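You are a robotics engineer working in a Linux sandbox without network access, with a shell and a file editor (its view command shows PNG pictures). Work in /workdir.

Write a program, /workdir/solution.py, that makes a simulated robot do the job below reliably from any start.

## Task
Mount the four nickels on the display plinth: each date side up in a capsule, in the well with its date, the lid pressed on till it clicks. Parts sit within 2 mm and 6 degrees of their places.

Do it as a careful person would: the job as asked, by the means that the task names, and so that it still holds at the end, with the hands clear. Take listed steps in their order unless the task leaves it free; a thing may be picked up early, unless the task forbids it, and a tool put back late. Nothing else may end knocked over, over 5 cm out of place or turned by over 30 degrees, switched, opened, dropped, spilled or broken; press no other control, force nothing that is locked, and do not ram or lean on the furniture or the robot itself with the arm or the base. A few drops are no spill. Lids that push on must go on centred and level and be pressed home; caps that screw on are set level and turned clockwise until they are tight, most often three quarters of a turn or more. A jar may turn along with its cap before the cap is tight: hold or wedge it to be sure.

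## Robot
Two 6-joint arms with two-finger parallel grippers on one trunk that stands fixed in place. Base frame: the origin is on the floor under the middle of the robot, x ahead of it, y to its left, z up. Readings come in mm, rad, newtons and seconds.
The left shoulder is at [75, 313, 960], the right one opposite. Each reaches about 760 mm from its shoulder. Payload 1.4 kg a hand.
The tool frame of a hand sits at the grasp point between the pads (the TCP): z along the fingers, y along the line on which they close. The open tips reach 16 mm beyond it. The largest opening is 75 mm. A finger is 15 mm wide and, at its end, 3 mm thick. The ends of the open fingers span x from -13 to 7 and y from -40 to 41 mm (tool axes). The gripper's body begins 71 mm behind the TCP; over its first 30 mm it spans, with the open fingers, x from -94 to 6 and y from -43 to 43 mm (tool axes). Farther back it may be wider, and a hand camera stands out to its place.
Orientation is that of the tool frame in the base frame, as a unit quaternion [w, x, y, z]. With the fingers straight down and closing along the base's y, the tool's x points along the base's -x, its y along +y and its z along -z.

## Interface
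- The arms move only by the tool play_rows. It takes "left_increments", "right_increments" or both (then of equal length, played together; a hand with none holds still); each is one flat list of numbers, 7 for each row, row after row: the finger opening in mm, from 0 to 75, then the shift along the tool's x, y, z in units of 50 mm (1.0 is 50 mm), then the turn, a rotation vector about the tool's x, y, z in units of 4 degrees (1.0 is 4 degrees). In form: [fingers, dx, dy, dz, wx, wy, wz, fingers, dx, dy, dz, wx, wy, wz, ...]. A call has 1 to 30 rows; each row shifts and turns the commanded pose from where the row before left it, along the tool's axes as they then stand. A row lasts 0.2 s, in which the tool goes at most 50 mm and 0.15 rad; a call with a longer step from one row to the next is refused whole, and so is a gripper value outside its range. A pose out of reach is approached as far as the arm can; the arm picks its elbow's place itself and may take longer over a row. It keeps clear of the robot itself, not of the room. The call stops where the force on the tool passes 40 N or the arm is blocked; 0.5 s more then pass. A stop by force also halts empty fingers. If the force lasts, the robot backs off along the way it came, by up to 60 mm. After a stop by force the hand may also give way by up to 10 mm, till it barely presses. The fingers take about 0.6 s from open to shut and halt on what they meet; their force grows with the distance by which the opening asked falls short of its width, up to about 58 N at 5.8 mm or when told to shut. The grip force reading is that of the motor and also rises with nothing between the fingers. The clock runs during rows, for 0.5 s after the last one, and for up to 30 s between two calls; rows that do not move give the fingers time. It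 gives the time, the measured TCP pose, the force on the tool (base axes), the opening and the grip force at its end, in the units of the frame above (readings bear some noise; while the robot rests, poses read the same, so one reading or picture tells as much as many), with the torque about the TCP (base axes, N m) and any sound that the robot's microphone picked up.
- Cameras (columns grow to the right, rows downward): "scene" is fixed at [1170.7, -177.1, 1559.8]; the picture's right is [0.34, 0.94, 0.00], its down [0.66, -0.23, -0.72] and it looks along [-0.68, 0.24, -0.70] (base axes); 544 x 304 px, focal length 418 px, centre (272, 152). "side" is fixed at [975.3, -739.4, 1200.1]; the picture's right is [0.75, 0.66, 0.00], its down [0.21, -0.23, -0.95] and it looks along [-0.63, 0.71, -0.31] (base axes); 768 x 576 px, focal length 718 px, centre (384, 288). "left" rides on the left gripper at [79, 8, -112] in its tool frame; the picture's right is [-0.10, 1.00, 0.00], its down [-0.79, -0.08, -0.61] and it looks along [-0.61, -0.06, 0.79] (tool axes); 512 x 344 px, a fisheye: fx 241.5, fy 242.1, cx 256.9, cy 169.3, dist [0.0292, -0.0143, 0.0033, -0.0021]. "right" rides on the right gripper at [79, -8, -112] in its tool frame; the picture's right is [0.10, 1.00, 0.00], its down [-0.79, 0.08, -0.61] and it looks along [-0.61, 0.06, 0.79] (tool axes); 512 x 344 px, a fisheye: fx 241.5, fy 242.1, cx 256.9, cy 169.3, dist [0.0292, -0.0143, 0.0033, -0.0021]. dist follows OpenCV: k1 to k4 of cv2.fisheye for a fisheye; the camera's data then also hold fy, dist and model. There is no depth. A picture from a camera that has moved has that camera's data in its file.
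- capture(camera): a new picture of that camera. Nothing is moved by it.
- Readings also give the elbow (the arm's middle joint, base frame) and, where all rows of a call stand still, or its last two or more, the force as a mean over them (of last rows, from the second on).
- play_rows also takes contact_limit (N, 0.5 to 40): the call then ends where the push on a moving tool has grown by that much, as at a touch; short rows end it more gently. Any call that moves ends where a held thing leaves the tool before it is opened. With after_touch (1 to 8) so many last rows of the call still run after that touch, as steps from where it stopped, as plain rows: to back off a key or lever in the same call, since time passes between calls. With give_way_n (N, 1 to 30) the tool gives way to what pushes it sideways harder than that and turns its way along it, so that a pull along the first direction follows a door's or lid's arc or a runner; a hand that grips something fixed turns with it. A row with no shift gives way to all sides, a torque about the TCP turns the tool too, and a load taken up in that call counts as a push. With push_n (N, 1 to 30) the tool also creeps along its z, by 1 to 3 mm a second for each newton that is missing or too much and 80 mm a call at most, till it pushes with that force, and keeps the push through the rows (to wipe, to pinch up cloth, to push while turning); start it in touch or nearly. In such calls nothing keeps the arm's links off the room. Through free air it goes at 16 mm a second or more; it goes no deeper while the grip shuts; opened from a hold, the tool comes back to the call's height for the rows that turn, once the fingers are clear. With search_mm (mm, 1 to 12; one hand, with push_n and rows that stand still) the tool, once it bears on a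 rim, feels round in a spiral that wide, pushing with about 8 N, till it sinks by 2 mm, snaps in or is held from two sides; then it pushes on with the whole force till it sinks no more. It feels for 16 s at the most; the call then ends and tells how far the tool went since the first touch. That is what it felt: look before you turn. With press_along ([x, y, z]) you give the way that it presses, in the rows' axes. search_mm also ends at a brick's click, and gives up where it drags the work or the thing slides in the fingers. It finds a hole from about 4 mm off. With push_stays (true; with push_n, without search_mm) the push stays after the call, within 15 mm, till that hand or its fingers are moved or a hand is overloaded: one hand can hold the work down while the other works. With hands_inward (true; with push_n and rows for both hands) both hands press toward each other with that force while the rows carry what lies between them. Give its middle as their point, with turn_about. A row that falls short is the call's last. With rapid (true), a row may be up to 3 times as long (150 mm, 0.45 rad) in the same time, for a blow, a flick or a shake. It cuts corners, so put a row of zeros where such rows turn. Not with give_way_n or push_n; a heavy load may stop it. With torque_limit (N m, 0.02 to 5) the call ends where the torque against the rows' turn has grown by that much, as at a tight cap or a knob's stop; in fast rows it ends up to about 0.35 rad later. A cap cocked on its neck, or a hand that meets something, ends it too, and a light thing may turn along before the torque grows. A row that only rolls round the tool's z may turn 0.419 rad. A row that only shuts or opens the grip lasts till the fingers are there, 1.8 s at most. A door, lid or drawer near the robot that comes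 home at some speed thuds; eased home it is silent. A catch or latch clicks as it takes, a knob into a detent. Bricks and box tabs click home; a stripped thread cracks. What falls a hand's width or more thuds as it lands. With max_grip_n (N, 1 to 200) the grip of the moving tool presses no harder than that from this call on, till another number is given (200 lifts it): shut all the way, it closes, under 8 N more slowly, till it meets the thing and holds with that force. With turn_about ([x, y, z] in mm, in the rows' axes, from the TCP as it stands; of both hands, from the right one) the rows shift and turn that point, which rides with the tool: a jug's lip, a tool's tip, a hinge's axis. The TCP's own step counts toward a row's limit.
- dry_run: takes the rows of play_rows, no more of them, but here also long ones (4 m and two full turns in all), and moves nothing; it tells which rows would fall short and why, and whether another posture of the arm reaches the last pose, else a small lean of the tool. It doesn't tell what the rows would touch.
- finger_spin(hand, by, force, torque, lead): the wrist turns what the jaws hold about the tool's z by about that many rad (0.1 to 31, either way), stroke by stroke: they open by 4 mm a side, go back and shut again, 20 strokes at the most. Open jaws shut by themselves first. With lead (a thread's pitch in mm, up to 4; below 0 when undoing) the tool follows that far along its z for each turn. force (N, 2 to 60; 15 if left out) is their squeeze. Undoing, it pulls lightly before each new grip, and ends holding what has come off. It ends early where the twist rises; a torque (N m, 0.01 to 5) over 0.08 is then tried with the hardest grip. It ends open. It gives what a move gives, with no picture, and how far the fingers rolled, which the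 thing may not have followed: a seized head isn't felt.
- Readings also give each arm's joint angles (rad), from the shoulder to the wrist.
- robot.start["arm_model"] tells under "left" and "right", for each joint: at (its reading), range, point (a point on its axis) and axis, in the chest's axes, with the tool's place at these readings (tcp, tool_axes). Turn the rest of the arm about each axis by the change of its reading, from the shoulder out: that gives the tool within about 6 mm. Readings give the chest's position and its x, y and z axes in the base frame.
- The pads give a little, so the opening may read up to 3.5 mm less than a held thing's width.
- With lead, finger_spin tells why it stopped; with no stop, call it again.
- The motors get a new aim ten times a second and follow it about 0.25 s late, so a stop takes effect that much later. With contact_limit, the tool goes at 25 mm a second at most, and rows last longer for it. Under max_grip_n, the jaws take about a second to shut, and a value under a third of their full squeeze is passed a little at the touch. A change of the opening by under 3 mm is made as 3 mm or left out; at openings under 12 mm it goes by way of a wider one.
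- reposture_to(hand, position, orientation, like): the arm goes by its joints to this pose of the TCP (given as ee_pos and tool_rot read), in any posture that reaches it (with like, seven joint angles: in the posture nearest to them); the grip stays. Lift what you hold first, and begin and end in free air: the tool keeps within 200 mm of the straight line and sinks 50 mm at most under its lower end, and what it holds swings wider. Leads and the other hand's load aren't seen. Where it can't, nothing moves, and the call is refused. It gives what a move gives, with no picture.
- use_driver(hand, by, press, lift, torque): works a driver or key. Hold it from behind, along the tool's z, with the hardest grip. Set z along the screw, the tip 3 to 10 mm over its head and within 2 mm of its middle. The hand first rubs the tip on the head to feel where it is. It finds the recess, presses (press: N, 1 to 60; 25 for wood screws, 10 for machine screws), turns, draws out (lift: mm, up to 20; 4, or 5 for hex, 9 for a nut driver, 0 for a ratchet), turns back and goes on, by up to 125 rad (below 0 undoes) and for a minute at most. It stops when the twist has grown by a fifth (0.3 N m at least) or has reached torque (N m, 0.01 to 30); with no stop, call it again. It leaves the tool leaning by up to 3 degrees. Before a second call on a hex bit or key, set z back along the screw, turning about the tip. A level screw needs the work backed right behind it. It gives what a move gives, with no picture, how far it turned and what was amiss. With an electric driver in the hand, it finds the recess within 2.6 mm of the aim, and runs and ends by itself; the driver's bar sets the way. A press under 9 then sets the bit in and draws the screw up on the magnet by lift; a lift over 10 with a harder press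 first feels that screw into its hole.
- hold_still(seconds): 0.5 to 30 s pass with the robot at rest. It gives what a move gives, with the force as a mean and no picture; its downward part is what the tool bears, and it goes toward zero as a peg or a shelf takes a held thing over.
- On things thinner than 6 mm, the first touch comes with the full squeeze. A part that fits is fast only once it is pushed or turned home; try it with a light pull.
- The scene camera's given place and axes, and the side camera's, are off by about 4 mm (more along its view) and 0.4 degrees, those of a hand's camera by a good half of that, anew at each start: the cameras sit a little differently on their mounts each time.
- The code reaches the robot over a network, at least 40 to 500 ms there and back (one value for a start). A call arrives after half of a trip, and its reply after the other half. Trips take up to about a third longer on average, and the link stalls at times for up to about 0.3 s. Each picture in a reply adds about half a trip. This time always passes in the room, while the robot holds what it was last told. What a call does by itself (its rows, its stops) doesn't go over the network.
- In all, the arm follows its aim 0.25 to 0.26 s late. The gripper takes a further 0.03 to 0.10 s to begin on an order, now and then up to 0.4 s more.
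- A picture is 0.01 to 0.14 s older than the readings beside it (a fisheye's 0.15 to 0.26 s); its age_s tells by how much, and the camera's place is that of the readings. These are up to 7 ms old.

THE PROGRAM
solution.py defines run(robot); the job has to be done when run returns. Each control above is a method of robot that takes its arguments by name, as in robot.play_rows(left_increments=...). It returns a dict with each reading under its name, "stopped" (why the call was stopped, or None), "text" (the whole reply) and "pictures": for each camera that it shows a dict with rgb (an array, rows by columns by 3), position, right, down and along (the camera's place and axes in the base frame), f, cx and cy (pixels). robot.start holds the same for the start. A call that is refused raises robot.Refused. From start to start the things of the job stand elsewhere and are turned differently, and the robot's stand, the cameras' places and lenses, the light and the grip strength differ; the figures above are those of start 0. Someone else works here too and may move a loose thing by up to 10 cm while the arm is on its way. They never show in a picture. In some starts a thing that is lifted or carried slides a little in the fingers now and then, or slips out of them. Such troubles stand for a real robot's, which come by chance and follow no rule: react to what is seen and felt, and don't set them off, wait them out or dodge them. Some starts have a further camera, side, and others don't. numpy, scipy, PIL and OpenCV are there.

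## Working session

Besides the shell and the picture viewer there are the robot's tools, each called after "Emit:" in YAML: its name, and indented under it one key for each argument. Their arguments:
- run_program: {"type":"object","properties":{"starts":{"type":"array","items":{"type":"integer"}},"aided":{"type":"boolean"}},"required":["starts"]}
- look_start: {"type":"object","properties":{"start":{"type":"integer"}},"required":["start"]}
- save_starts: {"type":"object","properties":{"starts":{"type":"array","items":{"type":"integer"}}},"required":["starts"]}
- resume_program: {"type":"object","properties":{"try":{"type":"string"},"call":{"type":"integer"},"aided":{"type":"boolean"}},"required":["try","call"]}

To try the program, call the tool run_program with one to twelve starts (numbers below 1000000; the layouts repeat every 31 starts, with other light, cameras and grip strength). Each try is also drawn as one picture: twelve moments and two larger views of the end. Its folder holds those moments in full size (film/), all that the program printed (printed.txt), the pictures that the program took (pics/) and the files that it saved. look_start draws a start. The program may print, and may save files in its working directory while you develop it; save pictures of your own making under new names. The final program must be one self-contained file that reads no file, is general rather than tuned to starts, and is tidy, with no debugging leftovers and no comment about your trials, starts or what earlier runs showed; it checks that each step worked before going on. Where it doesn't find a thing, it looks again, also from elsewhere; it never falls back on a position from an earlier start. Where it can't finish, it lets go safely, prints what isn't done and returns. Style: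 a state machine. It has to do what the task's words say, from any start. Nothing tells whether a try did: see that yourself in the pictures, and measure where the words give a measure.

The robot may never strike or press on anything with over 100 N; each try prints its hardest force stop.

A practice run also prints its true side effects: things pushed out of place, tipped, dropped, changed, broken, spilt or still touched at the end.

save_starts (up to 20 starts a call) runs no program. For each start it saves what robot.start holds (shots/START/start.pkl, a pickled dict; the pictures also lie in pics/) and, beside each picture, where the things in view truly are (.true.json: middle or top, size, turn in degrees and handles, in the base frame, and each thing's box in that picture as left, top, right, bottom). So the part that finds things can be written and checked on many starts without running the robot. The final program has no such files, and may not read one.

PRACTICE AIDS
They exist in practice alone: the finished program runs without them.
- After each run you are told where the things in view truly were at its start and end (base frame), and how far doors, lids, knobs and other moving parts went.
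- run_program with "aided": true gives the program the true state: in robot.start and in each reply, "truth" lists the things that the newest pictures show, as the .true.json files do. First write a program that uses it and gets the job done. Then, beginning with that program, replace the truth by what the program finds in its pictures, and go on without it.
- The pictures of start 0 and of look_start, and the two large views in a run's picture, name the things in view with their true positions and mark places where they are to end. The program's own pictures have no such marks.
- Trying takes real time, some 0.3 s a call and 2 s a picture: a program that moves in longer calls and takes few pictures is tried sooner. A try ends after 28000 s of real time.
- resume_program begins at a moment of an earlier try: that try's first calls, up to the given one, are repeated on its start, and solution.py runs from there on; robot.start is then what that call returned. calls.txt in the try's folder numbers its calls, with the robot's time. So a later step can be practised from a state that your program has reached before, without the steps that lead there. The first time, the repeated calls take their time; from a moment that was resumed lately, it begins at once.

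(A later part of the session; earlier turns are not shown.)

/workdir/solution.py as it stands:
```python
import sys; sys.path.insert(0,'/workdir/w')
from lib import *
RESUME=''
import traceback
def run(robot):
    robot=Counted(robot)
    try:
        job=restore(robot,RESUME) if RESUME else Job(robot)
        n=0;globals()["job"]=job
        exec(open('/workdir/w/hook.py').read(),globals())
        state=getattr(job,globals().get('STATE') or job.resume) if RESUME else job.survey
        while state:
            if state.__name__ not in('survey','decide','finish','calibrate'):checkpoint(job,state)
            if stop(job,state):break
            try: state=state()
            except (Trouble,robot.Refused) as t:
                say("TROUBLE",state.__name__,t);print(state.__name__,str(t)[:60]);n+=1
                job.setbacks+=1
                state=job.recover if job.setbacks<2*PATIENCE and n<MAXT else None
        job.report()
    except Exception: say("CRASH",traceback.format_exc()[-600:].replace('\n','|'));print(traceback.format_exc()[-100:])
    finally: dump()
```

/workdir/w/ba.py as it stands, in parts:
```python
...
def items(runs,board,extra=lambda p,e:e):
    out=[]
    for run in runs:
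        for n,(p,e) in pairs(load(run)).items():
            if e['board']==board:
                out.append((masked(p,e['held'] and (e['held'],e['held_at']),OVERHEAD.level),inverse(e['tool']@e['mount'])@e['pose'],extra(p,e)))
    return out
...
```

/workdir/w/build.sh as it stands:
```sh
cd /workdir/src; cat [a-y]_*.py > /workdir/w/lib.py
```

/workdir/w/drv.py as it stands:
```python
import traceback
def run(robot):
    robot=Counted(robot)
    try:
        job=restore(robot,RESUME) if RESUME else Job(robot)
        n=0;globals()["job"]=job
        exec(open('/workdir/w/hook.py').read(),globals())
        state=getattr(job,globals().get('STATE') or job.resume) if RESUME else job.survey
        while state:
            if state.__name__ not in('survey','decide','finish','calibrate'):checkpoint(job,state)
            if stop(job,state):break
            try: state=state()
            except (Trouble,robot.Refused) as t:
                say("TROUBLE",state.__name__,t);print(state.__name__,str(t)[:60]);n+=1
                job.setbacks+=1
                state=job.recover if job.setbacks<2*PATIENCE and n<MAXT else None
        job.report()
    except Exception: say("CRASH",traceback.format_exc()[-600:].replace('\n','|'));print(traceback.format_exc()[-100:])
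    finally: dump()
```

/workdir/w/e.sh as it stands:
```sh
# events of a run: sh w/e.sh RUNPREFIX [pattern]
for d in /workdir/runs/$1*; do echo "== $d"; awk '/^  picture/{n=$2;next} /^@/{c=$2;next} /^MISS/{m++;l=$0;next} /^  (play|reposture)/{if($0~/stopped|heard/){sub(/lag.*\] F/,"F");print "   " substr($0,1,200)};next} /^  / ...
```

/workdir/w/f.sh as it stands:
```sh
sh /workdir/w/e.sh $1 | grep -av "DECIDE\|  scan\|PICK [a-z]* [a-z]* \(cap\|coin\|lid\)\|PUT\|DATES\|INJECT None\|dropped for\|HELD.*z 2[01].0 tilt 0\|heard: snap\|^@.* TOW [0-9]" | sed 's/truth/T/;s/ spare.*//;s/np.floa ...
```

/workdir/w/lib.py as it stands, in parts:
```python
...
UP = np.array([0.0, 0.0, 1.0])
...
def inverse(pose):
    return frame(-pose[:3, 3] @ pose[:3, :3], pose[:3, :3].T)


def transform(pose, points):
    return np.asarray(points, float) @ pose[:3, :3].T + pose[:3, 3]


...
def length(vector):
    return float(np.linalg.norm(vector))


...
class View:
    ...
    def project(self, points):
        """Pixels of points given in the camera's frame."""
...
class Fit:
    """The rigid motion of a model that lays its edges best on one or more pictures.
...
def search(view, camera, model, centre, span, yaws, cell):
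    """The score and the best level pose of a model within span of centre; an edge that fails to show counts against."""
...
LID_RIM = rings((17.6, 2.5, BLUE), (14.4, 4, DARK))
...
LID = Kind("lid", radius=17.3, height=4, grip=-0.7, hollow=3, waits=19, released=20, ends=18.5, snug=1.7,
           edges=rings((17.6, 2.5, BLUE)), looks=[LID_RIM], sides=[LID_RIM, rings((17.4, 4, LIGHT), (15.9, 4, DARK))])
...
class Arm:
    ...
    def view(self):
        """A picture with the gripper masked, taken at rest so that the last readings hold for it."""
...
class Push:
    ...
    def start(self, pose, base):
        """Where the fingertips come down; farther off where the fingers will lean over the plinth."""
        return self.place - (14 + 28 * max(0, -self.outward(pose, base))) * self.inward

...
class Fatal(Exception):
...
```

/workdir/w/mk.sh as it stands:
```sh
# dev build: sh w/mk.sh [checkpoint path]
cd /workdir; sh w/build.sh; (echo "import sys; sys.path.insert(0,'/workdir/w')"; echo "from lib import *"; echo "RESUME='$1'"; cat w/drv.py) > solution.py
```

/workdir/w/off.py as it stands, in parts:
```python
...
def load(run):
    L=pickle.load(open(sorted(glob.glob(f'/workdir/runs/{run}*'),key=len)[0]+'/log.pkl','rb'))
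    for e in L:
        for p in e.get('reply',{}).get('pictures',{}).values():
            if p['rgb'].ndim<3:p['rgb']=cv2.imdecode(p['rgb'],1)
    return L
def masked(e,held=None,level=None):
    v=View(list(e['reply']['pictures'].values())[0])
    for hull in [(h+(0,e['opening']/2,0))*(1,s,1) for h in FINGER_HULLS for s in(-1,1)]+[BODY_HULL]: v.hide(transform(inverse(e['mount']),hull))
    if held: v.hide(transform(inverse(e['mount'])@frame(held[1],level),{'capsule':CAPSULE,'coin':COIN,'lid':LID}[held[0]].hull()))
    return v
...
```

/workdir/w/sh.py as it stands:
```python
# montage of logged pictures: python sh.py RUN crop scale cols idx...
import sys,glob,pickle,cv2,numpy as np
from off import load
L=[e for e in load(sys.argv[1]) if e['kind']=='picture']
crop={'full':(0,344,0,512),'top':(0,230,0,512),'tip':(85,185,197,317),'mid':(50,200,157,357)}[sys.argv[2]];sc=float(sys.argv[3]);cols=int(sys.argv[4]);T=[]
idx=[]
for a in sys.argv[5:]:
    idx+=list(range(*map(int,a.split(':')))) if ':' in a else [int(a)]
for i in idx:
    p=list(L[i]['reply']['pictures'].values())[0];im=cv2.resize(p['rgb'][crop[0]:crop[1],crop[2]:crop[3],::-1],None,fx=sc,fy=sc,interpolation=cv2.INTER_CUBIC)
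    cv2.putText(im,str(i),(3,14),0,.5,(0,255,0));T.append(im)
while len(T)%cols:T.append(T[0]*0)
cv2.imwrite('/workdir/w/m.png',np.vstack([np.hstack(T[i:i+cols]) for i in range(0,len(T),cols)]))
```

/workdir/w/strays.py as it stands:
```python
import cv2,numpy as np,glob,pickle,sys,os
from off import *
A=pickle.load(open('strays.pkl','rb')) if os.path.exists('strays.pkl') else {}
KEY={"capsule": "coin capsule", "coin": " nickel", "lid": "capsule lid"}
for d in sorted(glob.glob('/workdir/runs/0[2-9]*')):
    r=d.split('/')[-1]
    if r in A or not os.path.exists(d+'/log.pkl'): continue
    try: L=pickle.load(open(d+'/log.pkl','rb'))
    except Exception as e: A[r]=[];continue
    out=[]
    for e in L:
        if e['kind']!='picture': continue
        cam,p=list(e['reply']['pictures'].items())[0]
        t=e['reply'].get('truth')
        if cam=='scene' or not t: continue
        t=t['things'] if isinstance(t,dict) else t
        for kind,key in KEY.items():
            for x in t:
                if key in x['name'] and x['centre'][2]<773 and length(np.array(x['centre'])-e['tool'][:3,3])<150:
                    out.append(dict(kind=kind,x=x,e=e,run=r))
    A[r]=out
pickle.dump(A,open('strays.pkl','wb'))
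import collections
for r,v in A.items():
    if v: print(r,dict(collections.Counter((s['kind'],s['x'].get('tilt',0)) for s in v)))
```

```bash
cd /workdir; sh w/f.sh 048_start518 150 | grep -av "sides\|FACE\|FREE\|SPOTS\|floor" | head -56
```

```text
== /workdir/runs/048_start518
@43/16 TROUBLE put flip
@44/20 COCKED capsule [28. 30. 17.] ([392.0, 236.0, 814.0], 25) (6 [0.4 -0.1 1.4])
@44/24 TIPPED [319.3 -191.6 791.7 ] ([323.0, -185.0, 804.0], 106)
@72/26 FOUND [312.3 -163.7 -2. ] T cap [316.0, -157.0, 763.0] tilt 180
@80/26 PICK capsule left table [312.3 -163.7 -2. ]
@80/29 HELD [-0.9 0. 0.1] 30.4 T cap [316.0, -157.0, 763.0] tilt 180
@90/33 COCKED capsule [28. 30. 17.] ([393.0, 235.0, 815.0], 158) (5 [0.0 0.2 -1.3])
@90/37 TIPPED [572.1 218.8 794.7] ([570.0, 229.0, 804.0], 80)
@117/39 FOUND [517.6 231.8 -2.9] T cap [519.0, 241.0, 763.0] tilt 180
@124/39 PICK capsule left table [517.6 231.8 -2.9]
@124/42 HELD [-2. 0. 0.1] 30.2 T cap [519.0, 241.0, 763.0] tilt 180
@134/46 COCKED capsule [28. 30. 17.] ([392.0, 234.0, 814.0], 158) (4 [0.6 -0.8 0.3])
@134/50 TIPPED [317.7 -195.7 792.8] ([319.0, -193.0, 805.0], 79)
@160/53 FOUND [298.0 -169.7 -1.8] T cap [301.0, -161.0, 763.0] tilt 0
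@170/53 PICK capsule left table [298.0 -169.7 -1.8]
@170/56 HELD [0.0 0. 0.1] 30.1 T cap [301.0, -161.0, 763.0] tilt 0
@181/58 TROUBLE put the hand does not settle (23 [-2.8 -0.8 -0.6])
@207/60 TROUBLE put the hand does not settle (22 [-3.2 -2.3 -0.3])
@232/62 TROUBLE put the hand does not settle (22 [-2.6 -1.3 -0.7])
@284/66 CHECK capsule True [-0.2 0.4 -0. ] T cap z 18.0 tilt 0 [-0.8 0.3] (23 [-0.7 0.7 1.3])
@294/69 TROUBLE put flip
@295/74 COCKED coin [75. 12. 19.] ([331.0, -39.0, 811.0], 32) (6 [-0.1 -0.6 0.4])
@295/78 TIPPED [366.5 -138.2 791.7 ] ([367.0, -129.0, 808.0], 111)
@323/83 FOUND [353.1 -116.7 1.8] T dark war nickel [351.0, -109.0, 761.0] tilt 180
@347/83 PICK coin left table [353.1 -116.7 1.8]
@347/86 HELD [3.1 0. 0.3] 20.0 T dark war nickel [351.0, -109.0, 761.0] tilt 180
@381/91 CHECK coin False [-0.0 -0.2 0. ] T dark war nickel z 19.0 tilt 180 [0.2 0.5]
@382/93 RUB [0.2 -0.0 0. ] [-2.2 5.8 -0.3] (7 [-1.9 0.7 -0.0])
@393/94 CHECK coin True [-0.6 -0.5 0. ] T dark war nickel z 19.0 tilt 180 [-0.6 -0.7]
@416/98 TROUBLE put flip
@417/104 COCKED coin [75. 12. 19.] ([333.0, -42.0, 813.0], 41) (11 [0.6 -0.3 -0.3])
@417/108 TIPPED [333.9 -176.6 792.5] ([326.0, -175.0, 806.0], 123)
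@450/114 FOUND [301.7 -122.2 -1.4] T cap [297.0, -116.0, 763.0] tilt 0
@475/114 PICK capsule left table [301.7 -122.2 -1.4]
@475/115 TROUBLE pick the hand does not settle (4 [4.2 6.4 0.6])
@483/115 PICK capsule left table [300.1 -120.8 -3.1]
@483/116 TROUBLE pick the hand does not settle (4 [3.9 6.7 0.6])
@496/117 PICK capsule right table [300.2 -120.8 -3.8]
@496/120 HELD [-0.3 0. -0. ] 30.2 T cap [297.0, -116.0, 763.0] tilt 0
@525/126 CHECK capsule True [-0.1 -0.4 -0. ] T cap z 18.0 tilt 0 [0.2 0. ] (13 [-0.1 -0.5 -0.4])
@537/130 TROUBLE put flip
@538/134 COCKED coin [75. 12. 19.] ([315.0, -40.0, 818.0], 21) (5 [0.9 -0.2 -0.8])
@538/138 TIPPED [587.4 -111.9 792. ] ([577.0, -106.0, 800.0], 100)
@565/144 FOUND [557.6 -121.5 10.4 ] T lid [542.0, -118.0, 762.0] tilt 180
@580/144 PICK lid right table [557.6 -121.5 10.4 ]
@580/147 HELD [-1.8 0. 0.0] 34.2 T lid [542.0, -118.0, 762.0] tilt 180
@589/152 COCKED coin [75. 12. 19.] ([314.0, -40.0, 814.0], 152) (8 [-0.3 0.1 0.7])
@589/156 TIPPED [577.5 -96.9 791.2] ([570.0, -93.0, 799.0], 73)
@619/158 FOUND [553.7 -111.9 4.0] T lid [539.0, -108.0, 762.0] tilt 0
@626/158 PICK lid right table [553.7 -111.9 4.0]
@626/161 HELD [-2.0 0. 0.0] 34.2 T lid [539.0, -108.0, 762.0] tilt 0
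@655/166 CHECK lid True [0.3 0.8 0. ] T lid z 22.0 tilt 0 [-0.6 -0.7] (15 [0.0 0.6 1.0])
@656/168 PRESS 13 True [15. 96. 46. 51. 104. 0.] (9 [1.3 0.7 -1.9])
@672/169 CHECK lid True [0.0 0.1 0. ] T lid z 21.0 tilt 0 [-0.6 -0.7]
@704/180 CHECK coin True [-0.0 0.0 0. ] T shiny nickel z 19.0 tilt 0 [0.2 0. ]
```

```bash
cd /workdir; sh w/e.sh 048_start513 | sed -n '/TROUBLE put flip/,/CHECK lid/p' | grep -a "lid\|sides" | tail -16 | cut -c1-150; awk '/^@ 475/,/^@ 496/' runs/048_start518/out.txt | grep -av picture | sed 's/  */ /g' | head -24 | cut -c1-170;  awk '/^@ 181/,/^@ 207/' runs/048_start518/out.txt | grep -av picture | sed 's/  */ /g' | head -24 | cut -c1-150
```

```text
@786/242 PICK lid right lid [-28. 30. 19.] spare 118.9
@786/246 HELD [-0.14 0. 1.55] 34.2 truth capsule lid z 21.0 tilt 0 (6 [-0.04 0.18 -0.85])
@800/246 PUT lid right coin [75. 12. 16.7] spare 64.51
@809/250 CHECK lid True [-0.19 -0.1 0. ] truth capsule lid z 18.0 tilt 0 (5 [-0.19 0.06 0.06])
@852/264  sides 1.0 0.98
@852/264 FOUND [583.18 265.28 10.58] truth capsule lid [576.0, 259.0, 762.0] tilt 180
@859/264 PICK lid left table [583.18 265.28 10.58] spare 67.07
@859/265  sides 1.0 0.85
@859/266  sides 1.0 0.9 (2 [-0.57 -0.09 0.68])
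@869/267 PICK lid left table [613.2 272.46 8.38] spare 37.52
@869/268  sides 1.0 0.98
@869/269  sides 0.99 0.86 (2 [1.24 -0.76 0.78])
@869/270  sides 0.97 0.88 (2 [1.05 0.32 -0.59])
@869/270 HELD [-5.07 0. 0.83] 34.2 truth capsule lid [614.0, 265.0, 762.0] tilt 180
@878/270 PUT lid left plinth [24.93 12.6 20.83] spare 32.04
@898/275 CHECK lid False [0. 0. 0.] truth capsule lid z 24.0 tilt 180 [-0.4 1.1]
@ 475 pick
PICK capsule left table [ 301.73 -122.23 -1.42] spare 100.88
 play l 1150.1 tip [ 312.24 -107.73 803.08] lag [ 32.4 0.4 -25.8 8. 4.9 -1.9] F [1.7, -3.6, -1.2] op 41.9 0.1 
 locate coin 245 0.87 [-0.05 -0.05 0.05] [ 0.11 -0.02 0.01] [ 0.07 -0.06 -0.03 0. ]
 surprise [ 1.35 -2.07 0.02] [ 0.12 0.29 -0.01] False
 scan 0.34 [ 300.23 -120.73 -1.42]
 sight capsule 68 1.0 [-0.12 -0.1 ] [ 0.11 -0.1 ] -> [ 300.11 -120.83 -3.14]
 sides 1.0 1.0
 play l 1154.0 tip [ 308.46 -114.62 770.45] lag [ 31.1 14.3 -22.1 4.5 4.1 0.1] F [-0.5, 2.8, -0.7] op 41.9 0.1 
MISS [8.35 6.21 0.59]
 play l 1157.3 tip [ 304.65 -112.67 767.84] lag [ 30.8 12.3 -25.7 1.3 6. -2. ] F [-0.7, 1.1, -1.1] op 41.9 0.0 
MISS [ 4.55 8.16 -2.02]
 play l 1160.6 tip [ 304.82 -113.56 769.68] lag [ 29.3 14. -26.5 5. 2.3 -3. ] F [0.0, 2.5, 0.0] op 41.9 0.0 
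MISS [ 4.71 7.27 -0.17]
 play l 1164.1 tip [ 304.32 -114.43 770.47] lag [ 28.3 16.5 -27.9 7.4 3.9 -2. ] F [0.6, -0.2, -0.7] op 41.9 0.0 
MISS [4.21 6.4 0.61]
TROUBLE pick the hand does not settle
@ 481 recover
 play l 1165.2 tip [ 305.16 -114.09 770.57] lag [ 30.8 16.4 -26.1 5.3 5.7 -2. ] F [-0.7, 1.1, 0.1] op 52.0 0.0 
 play l 1168.0 tip [ 313.99 -102.84 808.96] lag [ 26.3 10. -19.7 1.5 2.3 -1.9] F [-0.1, -1.6, 0.7] op 52.0 0.1 
DECIDE [588, 584] [96, 79, 85, 118]
@ 483 pick
PICK capsule left table [ 300.11 -120.83 -3.14] spare 103.87
 play l 1169.8 tip [ 313.61 -108.99 814.08] lag [ 35.8 22.3 -21.6 4.1 2.4 -1.8] F [-0.1, 0.2, 0.1] op 43.0 0.0 
@ 181 put
PUT capsule left plinth [-25. 12. 19.41] spare 82.01
 play l 383.0 tip [481.25 27.25 804.3 ] lag [ 9.5 -8.1 -7.1 0.2 -1.1 -2. ] F [1.8, -2.1, 0.0] op 30.1 18.7 
 locate plinth 262 1.0 [-0.01 0.09 -0.04] [-0.16 -0.01 0. ] [ 0.19 -0.02 -0.12 -0. ]
 surprise [-0.49 2.44 2.84] [-0.54 -1.01 1.15] False
 held capsule 82 1.0 [-0.75 -0.04] [ 0.11 -0.1 ] -> [ 297.33 -168.52 0.34]
 play l 386.8 tip [478.87 20.89 787.76] lag [ 12.9 7.4 -14.6 4. 3.3 3.9] F [-0.7, 0.5, 0.2] op 30.1 18.9 
MISS [-1.88 -4.46 -0.54]
 play l 390.1 tip [482.77 21.32 788.43] lag [ 16.8 11.3 -21.8 11.8 3.8 4.1] F [-1.8, 2.2, 1.1] op 30.1 18.8 
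MISS [-2.99 -0.7 0.12]
 locate plinth 268 0.99 [ 0.69 -0.83 -0.06] [ 0.01 0. -0.1 ] [ 0.17 -0.03 -0.17 -0.03]
MISS [-3.67 0.12 0.18]
 held capsule 83 1.0 [ 0.01 -0.01] [ 0.11 -0.1 ] -> [ 298.09 -168.5 0.34]
 play l 393.5 tip [481.23 21.39 778.78] lag [ 17.2 10.4 -21.4 9.6 5.8 4.1] F [-2.2, 1.9, -0.4] op 30.1 18.9 
MISS [-3.18 -1.46 -0.53]
 play l 396.8 tip [481.97 19.79 779.36] lag [ 14.4 7.8 -14.7 5.9 3.6 2. ] F [-1.5, 2.4, 0.3] op 30.1 18.9 
MISS [-1.74 -0.45 0.06]
 play l 400.2 tip [480.49 20.78 778.3 ] lag [ 13.4 7.1 -16.7 1.9 3.5 -3.1] F [-1.6, 2.3, -0.6] op 30.1 17.9 
MISS [-2.45 -2.09 -1. ]
 play l 403.5 tip [482.86 19.92 779.09] lag [ 14.9 7. -15.2 8.3 2.6 4. ] F [1.8, -2.0, -0.7] op 30.1 18.5 
MISS [-2.01 0.4 -0.21]
 play l 406.9 tip [480.94 21.7 779.93] lag [ 15.2 13. -20.7 1. 3.5 4. ] F [-1.8, 3.4, 0.7] op 30.1 18.7 
MISS [-3.44 -1.8 0.63]
 play l 410.2 tip [482.73 19.98 780.71] lag [ 15. 13.7 -21.1 11. 3.5 5.1] F [0.2, -1.1, 0.0] op 30.1 18.9 
```

```bash
cd /workdir; awk '/^@ 170/,/^@ 181/' runs/048_start518/out.txt | grep -a "play\|@" | sed 's/  */ /g' | cut -c1-150 | head -14; cd w; python sh.py 048_start513 mid 2 3 266 269 270 108 110 111
```

```text
@ 170 pick
 play l 357.9 tip [ 306.93 -163.89 816.13] lag [ 18.9 22.2 -18.9 7. -2.4 0.1] F [-0.3, -1.1, 0.6] op 46.7 0.2 
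 play l 361.7 tip [ 303.61 -162.65 770.64] lag [ 16.2 13.9 -28.9 16.3 6.5 2.1] F [-1.1, 2.7, 0.0] op 40.6 0.0 
 play l 365.0 tip [ 299.35 -168.97 772.9 ] lag [ 15.3 15.3 -21.7 9.7 4.6 4.1] F [0.1, -3.2, -0.3] op 40.6 0.1 
 play l 368.5 tip [ 299.36 -169.92 764.21] lag [ 12.7 9.9 -13.2 7.4 1.5 0.1] F [0.6, -1.9, -0.7] op 40.6 0.0 
 play l 371.8 tip [ 298.96 -168.42 763.18] lag [ 15.4 8.5 -11.9 4.4 6.6 4.1] F [-0.7, -0.7, 0.7] op 40.6 0.0 
 play l 374.0 tip [ 298.45 -165.26 760.34] lag [ 6.2 26. 6.9 3.8 -12. -0.1] F [-0.6, -0.8, 4.7] op 40.6 0.0 
 play l 375.5 tip [ 298.35 -166.42 760.23] lag [ 5. 25.5 5.3 11.2 -13.5 0. ] F [-0.7, -0.4, 2.6] op 30.1 18.2 
 play l 378.4 tip [ 303.24 -159.82 808.06] lag [ 13.1 5.2 -15.7 2.5 1.2 0.1] F [-0.5, 3.4, 0.2] op 30.1 18.1 
@ 181 put
```

View /workdir/w/m.png

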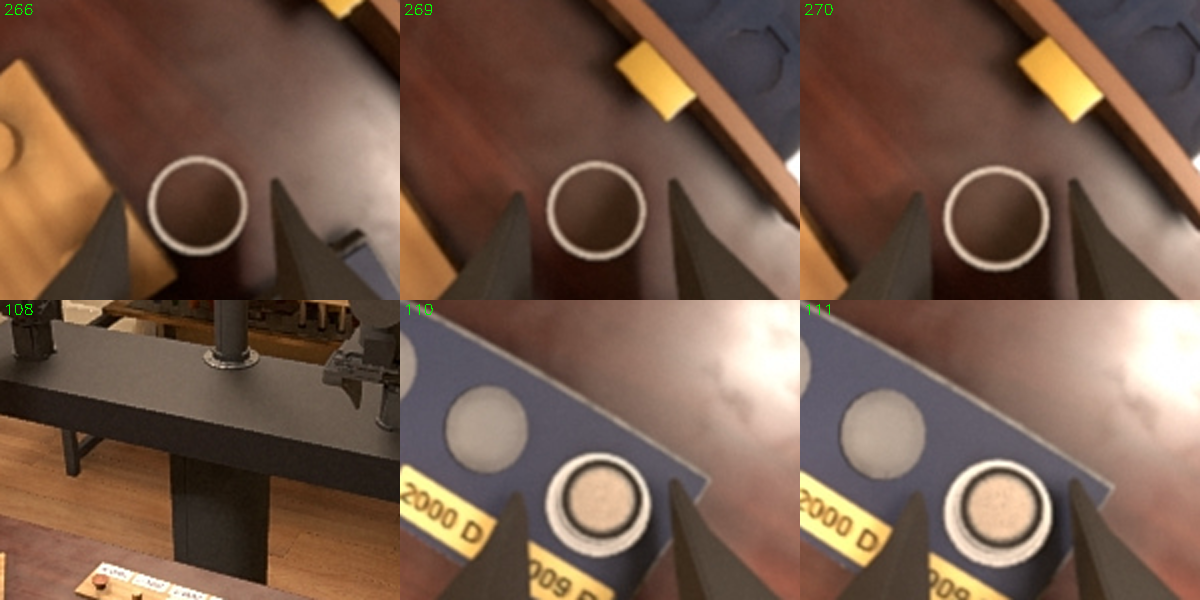

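```bash
cd /workdir; grep -rah "joints allow" runs/00* 2>/dev/null | head -3 | cut -c1-400; awk '/^@ 134/,/^@ 170/' runs/048_start518/out.txt | grep -a "play\|@\|repos" | sed 's/  */ /g;s/F \[.*//' | tail -26; cat runs/048_start518/calls.txt | sed -n '158,172p' | cut -c1-200
```

```text
left joints allow a turn about the tool's z of: [2.443, -1.745]
dict_keys(['stopped', 'text', 'time_s', 'left_ee_pos', 'left_tool_rot', 'left_contact_force', 'left_wrist_torque', 'left_opening', 'left_finger_force', 'left_joint angles', 'left_elbow', 'right_ee_pos', 'right_tool_rot', 'right_contact_force', 'right_wrist_torque', 'right_opening', 'right_finger_force', 'right_joint angles', 'right_elbow', "left joints allow a turn about the tool's z of", 'chest p
left joints allow a turn about the tool's z of: [2.443, -1.745]
 play l 284.4 tip [395.35 224.6 785.45] lag [ 1.3 -2.9 1.2 -5.2 3.9 5.1] 
 play l 287.8 tip [395.45 224.24 780.15] lag [-3. -0.5 -1.4 -0.3 4.8 -2.9] 
 play l 289.5 tip [395.93 224.59 780.2 ] lag [-2. -0.5 -1.2 -0.2 5.2 -2.8] 
 play l 291.3 tip [395.13 224.4 773.02] lag [ -0.9 19.7 6.2 -4.9 -17.8 -2.9] 
 play l 292.8 tip [394.74 224.84 771.41] lag [ -2.4 28.5 14. 17.9 -42.9 -4.9] 
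 play l 294.1 tip [394.72 224.82 770.32] lag [ -2.5 35.6 15.8 37.6 -63.6 -4.9] 
 play l 297.0 tip [394.1 224.99 808.74] lag [-1.5 -2.5 -5. 7.5 -2.2 0.1] 
 play l 299.2 tip [391.15 227.72 824.43] lag [ 1.5 -9.9 -15.1 15.6 -2.5 2.1] 
 play l 302.7 tip [389.9 228.84 909.99] lag [-0.1 0.5 -0.1 -6.9 -2.3 -2.9] 
 play l 308.6 tip [465.74 212.74 889.44] lag [ 0.1 10. -9.3 -11.1 0.2 5. ] 
 play l 310.7 tip [422.39 196.56 889.42] lag [ 3. -13.2 14.8 -8.7 0. -1.9] 
 play l 313.4 tip [422.17 196.79 815.2 ] lag [ 1.5 14.4 6. -14.9 -3.3 -1.9] 
 play l 319.5 tip [ 310.03 -185.09 815.08] lag [-2. 14.6 -9.4 5.5 -4.8 -3. ] 
 play l 321.9 tip [ 317.91 -196.33 812.58] lag [ 2.8 -17.3 12.6 -16. -0.3 -3. ] 
 play l 324.4 tip [ 317.71 -195.75 792.83] lag [ 0.3 3.6 0.9 -8. -0.4 -3. ] 
 play l 325.8 tip [ 318.18 -196.21 793.15] lag [ 0.6 2.9 0.8 -3.9 -0.5 -1.9] 
 play l 327.7 tip [ 318.65 -194.85 807.72] lag [ 2. -3.5 0.5 -3.4 -0.2 -2. ] 
@ 160 seek
 play l 330.6 tip [263.65 -89.02 826.45] lag [ 2.3 -8.9 5.7 -9.8 3.9 -0. ] 
 play l 334.2 tip [264.14 -88.59 909.51] lag [ 1.9 -0.4 -1.9 2.4 1.7 2. ] 
 play l 338.4 tip [248.91 318.21 956.14] lag [ -9.6 -3.3 -13.9 9.4 -2.6 -6.9] 
 play l 344.2 tip [473.08 340.99 891.31] lag [ 2.7 15.5 -11.4 -9.1 8.6 -10. ] 
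 play l 351.0 tip [ 403.25 -161.47 854.63] lag [ 10.3 18.1 -16.9 9.9 6.8 0.1] 
 play l 351.9 tip [ 402.77 -161.8 854.3 ] lag [ 21.6 33.2 -47.4 25.4 6.7 0. ] 
 play l 355.4 tip [ 328.43 -147.95 844.27] lag [ 20.4 -10.7 -0.9 -6.2 -1. 2. ] 
@ 170 pick
158 324.5 s capture
159 325.8 s play_rows
160 327.7 s play_rows
161 330.6 s play_rows
162 334.2 s play_rows
163 338.4 s play_rows
164 338.6 s capture
165 344.2 s play_rows
166 351.0 s play_rows
167 351.9 s play_rows
168 352.1 s capture
169 355.4 s play_rows
170 355.6 s capture
171 357.9 s play_rows
172 358.1 s capture
```

```bash
cd /workdir; cat > w/hook.py <<'E'
MAXT=1
def stop(job,state): return False
class Spy:
    def __init__(s,r): s.r=r;s.n=0
    def __getattr__(s,k): return getattr(s.r,k)
    def play_rows(s,**k):
        s.n+=1
        if s.n>=5:
            d=s.r.dry_run(**k);print(s.n,'DRY',d['text'][:500])
        r=s.r.play_rows(**k)
        if s.n>=5: print(s.n,r['left_ee_pos'],r['left_joint angles'],r['right_ee_pos'],[l[:200] for l in r['text'].split('\n') if not l.startswith(('left','right','chest','time'))])
        if s.n==7: raise Fatal()
        return r
s=Spy(robot)
for h in job.arms:h.robot=s
E
sh w/mk.sh /workdir/runs/048_start518/job160.pkl
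```

```text
(no output)
```

Emit:
resume_program:
  try: "runs/048_start518"
  call: 160
  aided: true

```text
start 518: the program ran to its end; ended at 328 s after 0 calls; force stops 0; side effects: none; picture: runs/049_start518/film.png
truly, at the start (base frame, mm): display plinth middle [464.0, 5.0, 769.0], turned -101.0 degrees; coin capsule middle [381.0, 225.0, 780.0], turned -77.0 degrees; old nickel middle [325.0, 48.0, 780.0], turned -125.0 degrees; coin capsule middle [394.0, 170.0, 780.0], turned -77.0 degrees; dark war nickel middle [317.0, -52.0, 780.0], turned -100.0 degrees; coin capsule middle [440.0, 238.0, 780.0], turned -77.0 degrees; shiny nickel middle [329.0, 98.0, 780.0], turned -75.0 degrees; coin capsule middle [452.0, 184.0, 780.0], turned -77.0 degrees; modern nickel middle [321.0, -2.0, 780.0], turned -50.0 degrees; capsule lid middle [427.0, -179.0, 781.0], turned -88.0 degrees; capsule lid middle [429.0, -235.0, 781.0], turned -88.0 degrees; capsule lid middle [487.0, -178.0, 781.0], turned -88.0 degrees; capsule lid middle [489.0, -234.0, 781.0], turned -88.0 degrees; find board middle [311.0, 24.0, 769.0], turned -95.0 degrees; capsule board middle [417.0, 204.0, 768.0], turned -77.0 degrees; lid board middle [458.0, -206.0, 771.0], turned -88.0 degrees
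truly, at the end (base frame, mm): display plinth middle [464.0, 5.0, 769.0], turned -101.0 degrees; coin capsule middle [301.0, -161.0, 763.0], turned 65.0 degrees; old nickel middle [325.0, 48.0, 780.0], turned -125.0 degrees; coin capsule middle [394.0, 170.0, 780.0], turned -77.0 degrees; dark war nickel middle [317.0, -52.0, 780.0], turned -100.0 degrees; coin capsule middle [440.0, 239.0, 780.0], turned -77.0 degrees; shiny nickel middle [329.0, 98.0, 780.0], turned -75.0 degrees; coin capsule middle [453.0, 184.0, 780.0], turned -77.0 degrees; modern nickel middle [321.0, -2.0, 780.0], turned -50.0 degrees; capsule lid middle [427.0, -179.0, 781.0], turned -88.0 degrees; capsule lid middle [429.0, -235.0, 781.0], turned -88.0 degrees; capsule lid middle [487.0, -178.0, 781.0], turned -88.0 degrees; capsule lid middle [489.0, -234.0, 781.0], turned -88.0 degrees; lid board middle [458.0, -206.0, 771.0], turned -88.0 degrees; find board middle [311.0, 24.0, 769.0], turned -95.0 degrees; capsule board middle [417.0, 204.0, 768.0], turned -77.0 degrees
truly, parts that move: coin case lid turns from 0 (shut) to 105 (open) degrees: -0 at the start, -0 to -0 on the way, -0 at the end; scale power button slides from 0 (shut) to 2 (open) mm: -0 at the start, -0 to -0 on the way, -0 at the end
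^^^^^^^^^^^^^^^^^^^^
  File "<string>", line 14, in <module>
NameError: name 'robot' is not defined
```

```bash
cd /workdir; sed -i 's/s=Spy(robot)/s=Spy(job.robot)/' w/hook.py
```

```text
(no output)
```

Emit:
resume_program:
  try: "runs/048_start518"
  call: 160

```text
start 518: the program ran to its end; ended at 328 s after 0 calls; force stops 0; side effects: none; picture: runs/050_start518/film.png
truly, at the start (base frame, mm): display plinth middle [464.0, 5.0, 769.0], turned -101.0 degrees; coin capsule middle [381.0, 225.0, 780.0], turned -77.0 degrees; old nickel middle [325.0, 48.0, 780.0], turned -125.0 degrees; coin capsule middle [394.0, 170.0, 780.0], turned -77.0 degrees; dark war nickel middle [317.0, -52.0, 780.0], turned -100.0 degrees; coin capsule middle [440.0, 238.0, 780.0], turned -77.0 degrees; shiny nickel middle [329.0, 98.0, 780.0], turned -75.0 degrees; coin capsule middle [452.0, 184.0, 780.0], turned -77.0 degrees; modern nickel middle [321.0, -2.0, 780.0], turned -50.0 degrees; capsule lid middle [427.0, -179.0, 781.0], turned -88.0 degrees; capsule lid middle [429.0, -235.0, 781.0], turned -88.0 degrees; capsule lid middle [487.0, -178.0, 781.0], turned -88.0 degrees; capsule lid middle [489.0, -234.0, 781.0], turned -88.0 degrees; find board middle [311.0, 24.0, 769.0], turned -95.0 degrees; capsule board middle [417.0, 204.0, 768.0], turned -77.0 degrees; lid board middle [458.0, -206.0, 771.0], turned -88.0 degrees
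truly, at the end (base frame, mm): display plinth middle [464.0, 5.0, 769.0], turned -101.0 degrees; coin capsule middle [301.0, -161.0, 763.0], turned 65.0 degrees; old nickel middle [325.0, 48.0, 780.0], turned -125.0 degrees; coin capsule middle [394.0, 170.0, 780.0], turned -77.0 degrees; dark war nickel middle [317.0, -52.0, 780.0], turned -100.0 degrees; coin capsule middle [440.0, 239.0, 780.0], turned -77.0 degrees; shiny nickel middle [329.0, 98.0, 780.0], turned -75.0 degrees; coin capsule middle [453.0, 184.0, 780.0], turned -77.0 degrees; modern nickel middle [321.0, -2.0, 780.0], turned -50.0 degrees; capsule lid middle [427.0, -179.0, 781.0], turned -88.0 degrees; capsule lid middle [429.0, -235.0, 781.0], turned -88.0 degrees; capsule lid middle [487.0, -178.0, 781.0], turned -88.0 degrees; capsule lid middle [489.0, -234.0, 781.0], turned -88.0 degrees; lid board middle [458.0, -206.0, 771.0], turned -88.0 degrees; find board middle [311.0, 24.0, 769.0], turned -95.0 degrees; capsule board middle [417.0, 204.0, 768.0], turned -77.0 degrees

_pickle.PicklingError: Can't pickle <class '<run_path>.Spy'>: import of module '<run_path>' failed
```

```bash
cd /workdir; echo 'def checkpoint(*a):pass' >> w/hook.py
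```

```text
(no output)
```

Emit:
resume_program:
  try: "runs/048_start518"
  call: 160

```text
start 518: the program ran to its end; ended at 356 s after 12 calls; force stops 0; side effects: none; picture: runs/051_start518/film.png
truly, at the start (base frame, mm): display plinth middle [464.0, 5.0, 769.0], turned -101.0 degrees; coin capsule middle [381.0, 225.0, 780.0], turned -77.0 degrees; old nickel middle [325.0, 48.0, 780.0], turned -125.0 degrees; coin capsule middle [394.0, 170.0, 780.0], turned -77.0 degrees; dark war nickel middle [317.0, -52.0, 780.0], turned -100.0 degrees; coin capsule middle [440.0, 238.0, 780.0], turned -77.0 degrees; shiny nickel middle [329.0, 98.0, 780.0], turned -75.0 degrees; coin capsule middle [452.0, 184.0, 780.0], turned -77.0 degrees; modern nickel middle [321.0, -2.0, 780.0], turned -50.0 degrees; capsule lid middle [427.0, -179.0, 781.0], turned -88.0 degrees; capsule lid middle [429.0, -235.0, 781.0], turned -88.0 degrees; capsule lid middle [487.0, -178.0, 781.0], turned -88.0 degrees; capsule lid middle [489.0, -234.0, 781.0], turned -88.0 degrees; find board middle [311.0, 24.0, 769.0], turned -95.0 degrees; capsule board middle [417.0, 204.0, 768.0], turned -77.0 degrees; lid board middle [458.0, -206.0, 771.0], turned -88.0 degrees
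truly, at the end (base frame, mm): display plinth middle [464.0, 5.0, 769.0], turned -101.0 degrees; coin capsule middle [301.0, -161.0, 763.0], turned 65.0 degrees; old nickel middle [325.0, 48.0, 780.0], turned -125.0 degrees; coin capsule middle [394.0, 170.0, 780.0], turned -77.0 degrees; dark war nickel middle [317.0, -52.0, 780.0], turned -100.0 degrees; coin capsule middle [440.0, 239.0, 780.0], turned -77.0 degrees; shiny nickel middle [329.0, 98.0, 780.0], turned -75.0 degrees; coin capsule middle [453.0, 184.0, 780.0], turned -77.0 degrees; modern nickel middle [321.0, -2.0, 780.0], turned -50.0 degrees; capsule lid middle [427.0, -179.0, 781.0], turned -88.0 degrees; capsule lid middle [429.0, -235.0, 781.0], turned -88.0 degrees; capsule lid middle [487.0, -178.0, 781.0], turned -88.0 degrees; capsule lid middle [489.0, -234.0, 781.0], turned -88.0 degrees; lid board middle [458.0, -206.0, 771.0], turned -88.0 degrees; find board middle [311.0, 24.0, 769.0], turned -95.0 degrees; capsule board middle [417.0, 204.0, 768.0], turned -77.0 degrees
truly, parts that move: coin case lid turns from 0 (shut) to 105 (open) degrees: -0 at the start, -0 to -0 on the way, -0 at the end; scale tare button slides from 0 (shut) to 2 (open) mm: -0 at the start, -0 to -0 on the way, -0 at the end
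5 DRY left hand would fall short: row 30 (row 30: the arm would meet the other arm; short by 3.0 mm and 0.0 rad; no clear posture reaches the last pose from here; it does with the tool turned by [0.017, -0.262, -0.017] rad about the base axes)
5 [406.5, -154.7, 877.3] [1.114, 1.112, 0.0, 0.702, 1.161, 2.035, -2.0] [250.9, -319.9, 974.9] []
6 DRY left hand would fall short: row 1 (row 1: the arm would meet the other arm; short by 8.0 mm and 0.017 rad; no clear posture reaches the last pose from here; it does with the tool turned by [0.017, -0.262, -0.017] rad about the base axes)
6 [406.3, -155.0, 877.5] [1.114, 1.112, 0.0, 0.702, 1.161, 2.035, -2.0] [250.9, -319.9, 974.9] []
7 DRY every row is in reach
7 [332.7, -143.9, 872.8] [1.232, 0.843, 0.0, 1.22, 0.934, 2.033, -2.0] [250.9, -319.9, 974.9] []
^^^^^^^^^^^^^^^^^^^^^^^^^^^^^^^^^^^^^^^^^^^^^^^^
  File "<string>", line 12, in play_rows
lib.Fatal
```

```bash
cd /workdir/w; python - <<'E'
import pickle,glob,numpy as np
P=np.array([[*s['left_ee_pos'],*s['right_ee_pos']] for s in (pickle.load(open(f,'rb')) for f in glob.glob('/workdir/shots/*/start.pkl'))])
print(P.min(0),np.median(P,0),P.max(0))
E
sh build.sh; python strays.py | tail -8; cat > st5.py <<'E'
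from off import *
A=pickle.load(open('strays.pkl','rb'))
res={}
for r,v in A.items():
  for s in v:
    if s['kind']!='lid' or 5<s['x'].get('tilt',0)<175:continue
    e=dict(s['e']);cam,p=list(e['reply']['pictures'].items())[0];p=dict(p)
    camera=e['tool']@e['mount'];k=LID
    c=np.array(s['x']['centre'])-k.height/2*UP
    d=length(camera[:3,3]-c)
    if d>180 or camera[2,3]<860: continue
    if p['rgb'].ndim<3:p['rgb']=cv2.imdecode(p['rgb'],1)
    e['reply']=dict(pictures={cam:p});view=masked(e)
    sc,pose=search(view,camera,k.looks[0],c,25,[0],1.5);tc=inverse(camera)@pose
    f=Fit([(view,LID_RIM,tc)],[3,3,8,.1,.1,1e-5],(5,3,2,2))
    if f.count<50:continue
    # width between the found edges, in mm
    px,out,st,vis=f.found[0];n=48;ok=f.agreeing[:n]&f.agreeing[n:]|(st[:n]>0)&(st[n:]>0)
    model=view.project(transform(tc@f.motion,LID_RIM[:,:3]))
    scale=np.linalg.norm(model[:n]-model[n:],axis=1)[ok].mean()
    w=np.linalg.norm(px[:n]-px[n:],axis=1)[ok].mean()/scale
    res.setdefault((r,s['x'].get('tilt',0)>90),[]).append((w,f.state[2],(f.state[8]-f.state[9])/scale))
for k,v in res.items(): v=np.array(v);print(k,len(v),'w',v[:,0].min().round(2),v[:,0].max().round(2),'z',v[:,1].mean().round(1),'allow',v[:,2].min().round(2),v[:,2].max().round(2))
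E
python st5.py
```

```text
[ 218.1   92.2  979.5  230.7 -496.5  976.6] [ 285.7   424.4   984.05  281.35 -224.    984.8 ] [ 339.7  506.4 1032.9  338.2  -35.1 1032.3]
047_start497 {('capsule', 0): 4, ('coin', 180): 24, ('coin', 0): 17, ('lid', 180): 13, ('lid', 0): 4}
047_start500 {('capsule', 180): 4, ('capsule', 0): 4, ('coin', 180): 17, ('coin', 0): 21, ('lid', 180): 11, ('lid', 0): 4}
047_start512 {('capsule', 0): 4, ('coin', 180): 18, ('coin', 0): 17, ('lid', 180): 4, ('lid', 0): 4}
047_start520 {('capsule', 180): 4, ('capsule', 0): 4, ('coin', 180): 29, ('coin', 0): 24, ('lid', 180): 4, ('lid', 0): 7}
048_start498 {('capsule', 180): 8, ('capsule', 0): 11, ('coin', 180): 5, ('lid', 180): 8, ('lid', 0): 17}
048_start504 {('capsule', 0): 8, ('coin', 180): 7, ('capsule', 180): 4, ('lid', 180): 12, ('lid', 0): 17}
048_start513 {('capsule', 180): 8, ('capsule', 0): 11, ('coin', 180): 4, ('lid', 180): 11, ('lid', 146): 10, ('lid', 147): 4, ('lid', 148): 4, ('lid', 149): 2, ('lid', 153): 10, ('lid', 154): 2}
048_start518 {('capsule', 180): 8, ('capsule', 0): 12, ('coin', 180): 6, ('lid', 180): 11, ('lid', 0): 8}
('030_start32', False) 4 w 0.83 0.83 z 3.6 allow -0.09 -0.08
('030_start60', False) 11 w 0.77 0.8 z 0.3 allow -0.11 -0.09
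('030_start60', True) 2 w 0.61 0.61 z 3.1 allow -0.1 -0.08
('047_start497', True) 6 w 0.6 0.64 z 4.8 allow -0.11 -0.08
('047_start497', False) 2 w 0.79 0.81 z 1.3 allow -0.1 -0.1
('047_start500', True) 6 w 0.63 0.68 z 3.6 allow -0.11 -0.07
('047_start500', False) 2 w 0.81 0.82 z 2.1 allow -0.1 -0.09
('047_start512', True) 2 w 0.75 0.77 z 7.0 allow -0.1 -0.08
('047_start512', False) 2 w 0.88 0.89 z 1.7 allow -0.06 -0.06
('047_start520', True) 2 w 0.74 0.75 z 7.1 allow -0.11 -0.1
('047_start520', False) 4 w 0.86 0.9 z 0.7 allow -0.06 -0.05
('048_start498', True) 4 w 0.62 0.65 z 5.2 allow -0.1 -0.07
('048_start498', False) 10 w 0.78 0.83 z 2.0 allow -0.1 -0.08
('048_start504', True) 5 w 0.66 0.68 z 4.0 allow -0.1 -0.08
('048_start504', False) 10 w 0.79 0.85 z 2.2 allow -0.1 -0.08
('048_start513', True) 4 w 0.74 0.77 z 6.5 allow -0.11 -0.08
('048_start518', True) 4 w 0.66 0.71 z 8.0 allow -0.11 -0.08
('048_start518', False) 4 w 0.83 0.86 z 5.4 allow -0.08 -0.07
```

```bash
cd /workdir; sh w/f.sh 048_start513 150 | grep -av "sides\|FACE\|FREE\|SPOTS" | sed -n '/@898/,$p' | sed -n '6,30p'
```

```text
@947/291 CHECK lid True [-0.3 0.8 0. ] T lid z 24.0 tilt 180 [-0.5 2.1]
@950/293 PRESS 22 False [-26. 153. 71. 91. -167. 1.] (5 [-1. -0.3 -0.9])
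@950/293 TROUBLE press the lid does not click
@965/294 CHECK lid True [-0.6 1.4 0. ] T lid z 24.0 tilt 180 [-1.5 2. ]
@965/294 TROUBLE check the lid does not sit in its place
@971/295 PICK lid left table [582.9 95.1 18.5 ]
@976/298 RUB [-40. 0. 0.] [-40.5 1.2 -6.4] (2 [0.1 0.1 -1.2])
@982/298 PICK lid left table [555.2 96.0 22.5]
@986/301 RUB [-16.6 -9.6 0. ] [-17.7 -5.1 -8.0] (2 [-0.9 1.2 -2.4])
@992/301 PICK lid left table [542.7 96.3 23.2]
@996/304 RUB [-19.2 0. 0. ] [-40.1 3.8 -23.5] (2 [-0.4 -0.2 -0.6])
@1002/304 PICK lid left table [536.2 103.7 27.8]
@1002/307 HELD [-4.6 0. 0.1] 0.0 T lid [514.0, 99.0, 774.0] tilt 134
@1002/307 TROUBLE pick the lid is not gripped
@1013/317 FOUND [525.8 122.7 7.9] T lid [510.0, 119.0, 772.0] tilt 146
@1036/317 PICK lid left table [525.8 122.7 7.9]
@1036/319 TROUBLE pick the hand does not settle (4 [2.1 0.5 6.8])
@1050/320 PICK lid left table [525.8 122.7 7.9]
@1050/322 TROUBLE pick the hand does not settle (5 [2.3 1.4 6.7])
@1062/322 PICK lid left table [525.8 122.7 7.9]
@1062/324 TROUBLE pick the hand does not settle (20 [-0.0 -1.6 6.3])
@1088/324 PICK lid left table [525.8 122.7 7.9]
@1088/326 TROUBLE pick the hand does not settle (15 [0.6 -3.5 6.0])
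@1109/326 PICK lid left table [525.8 122.7 7.9]
@1109/328 TROUBLE pick the hand does not settle (20 [-0.7 -0.2 6.5])
```

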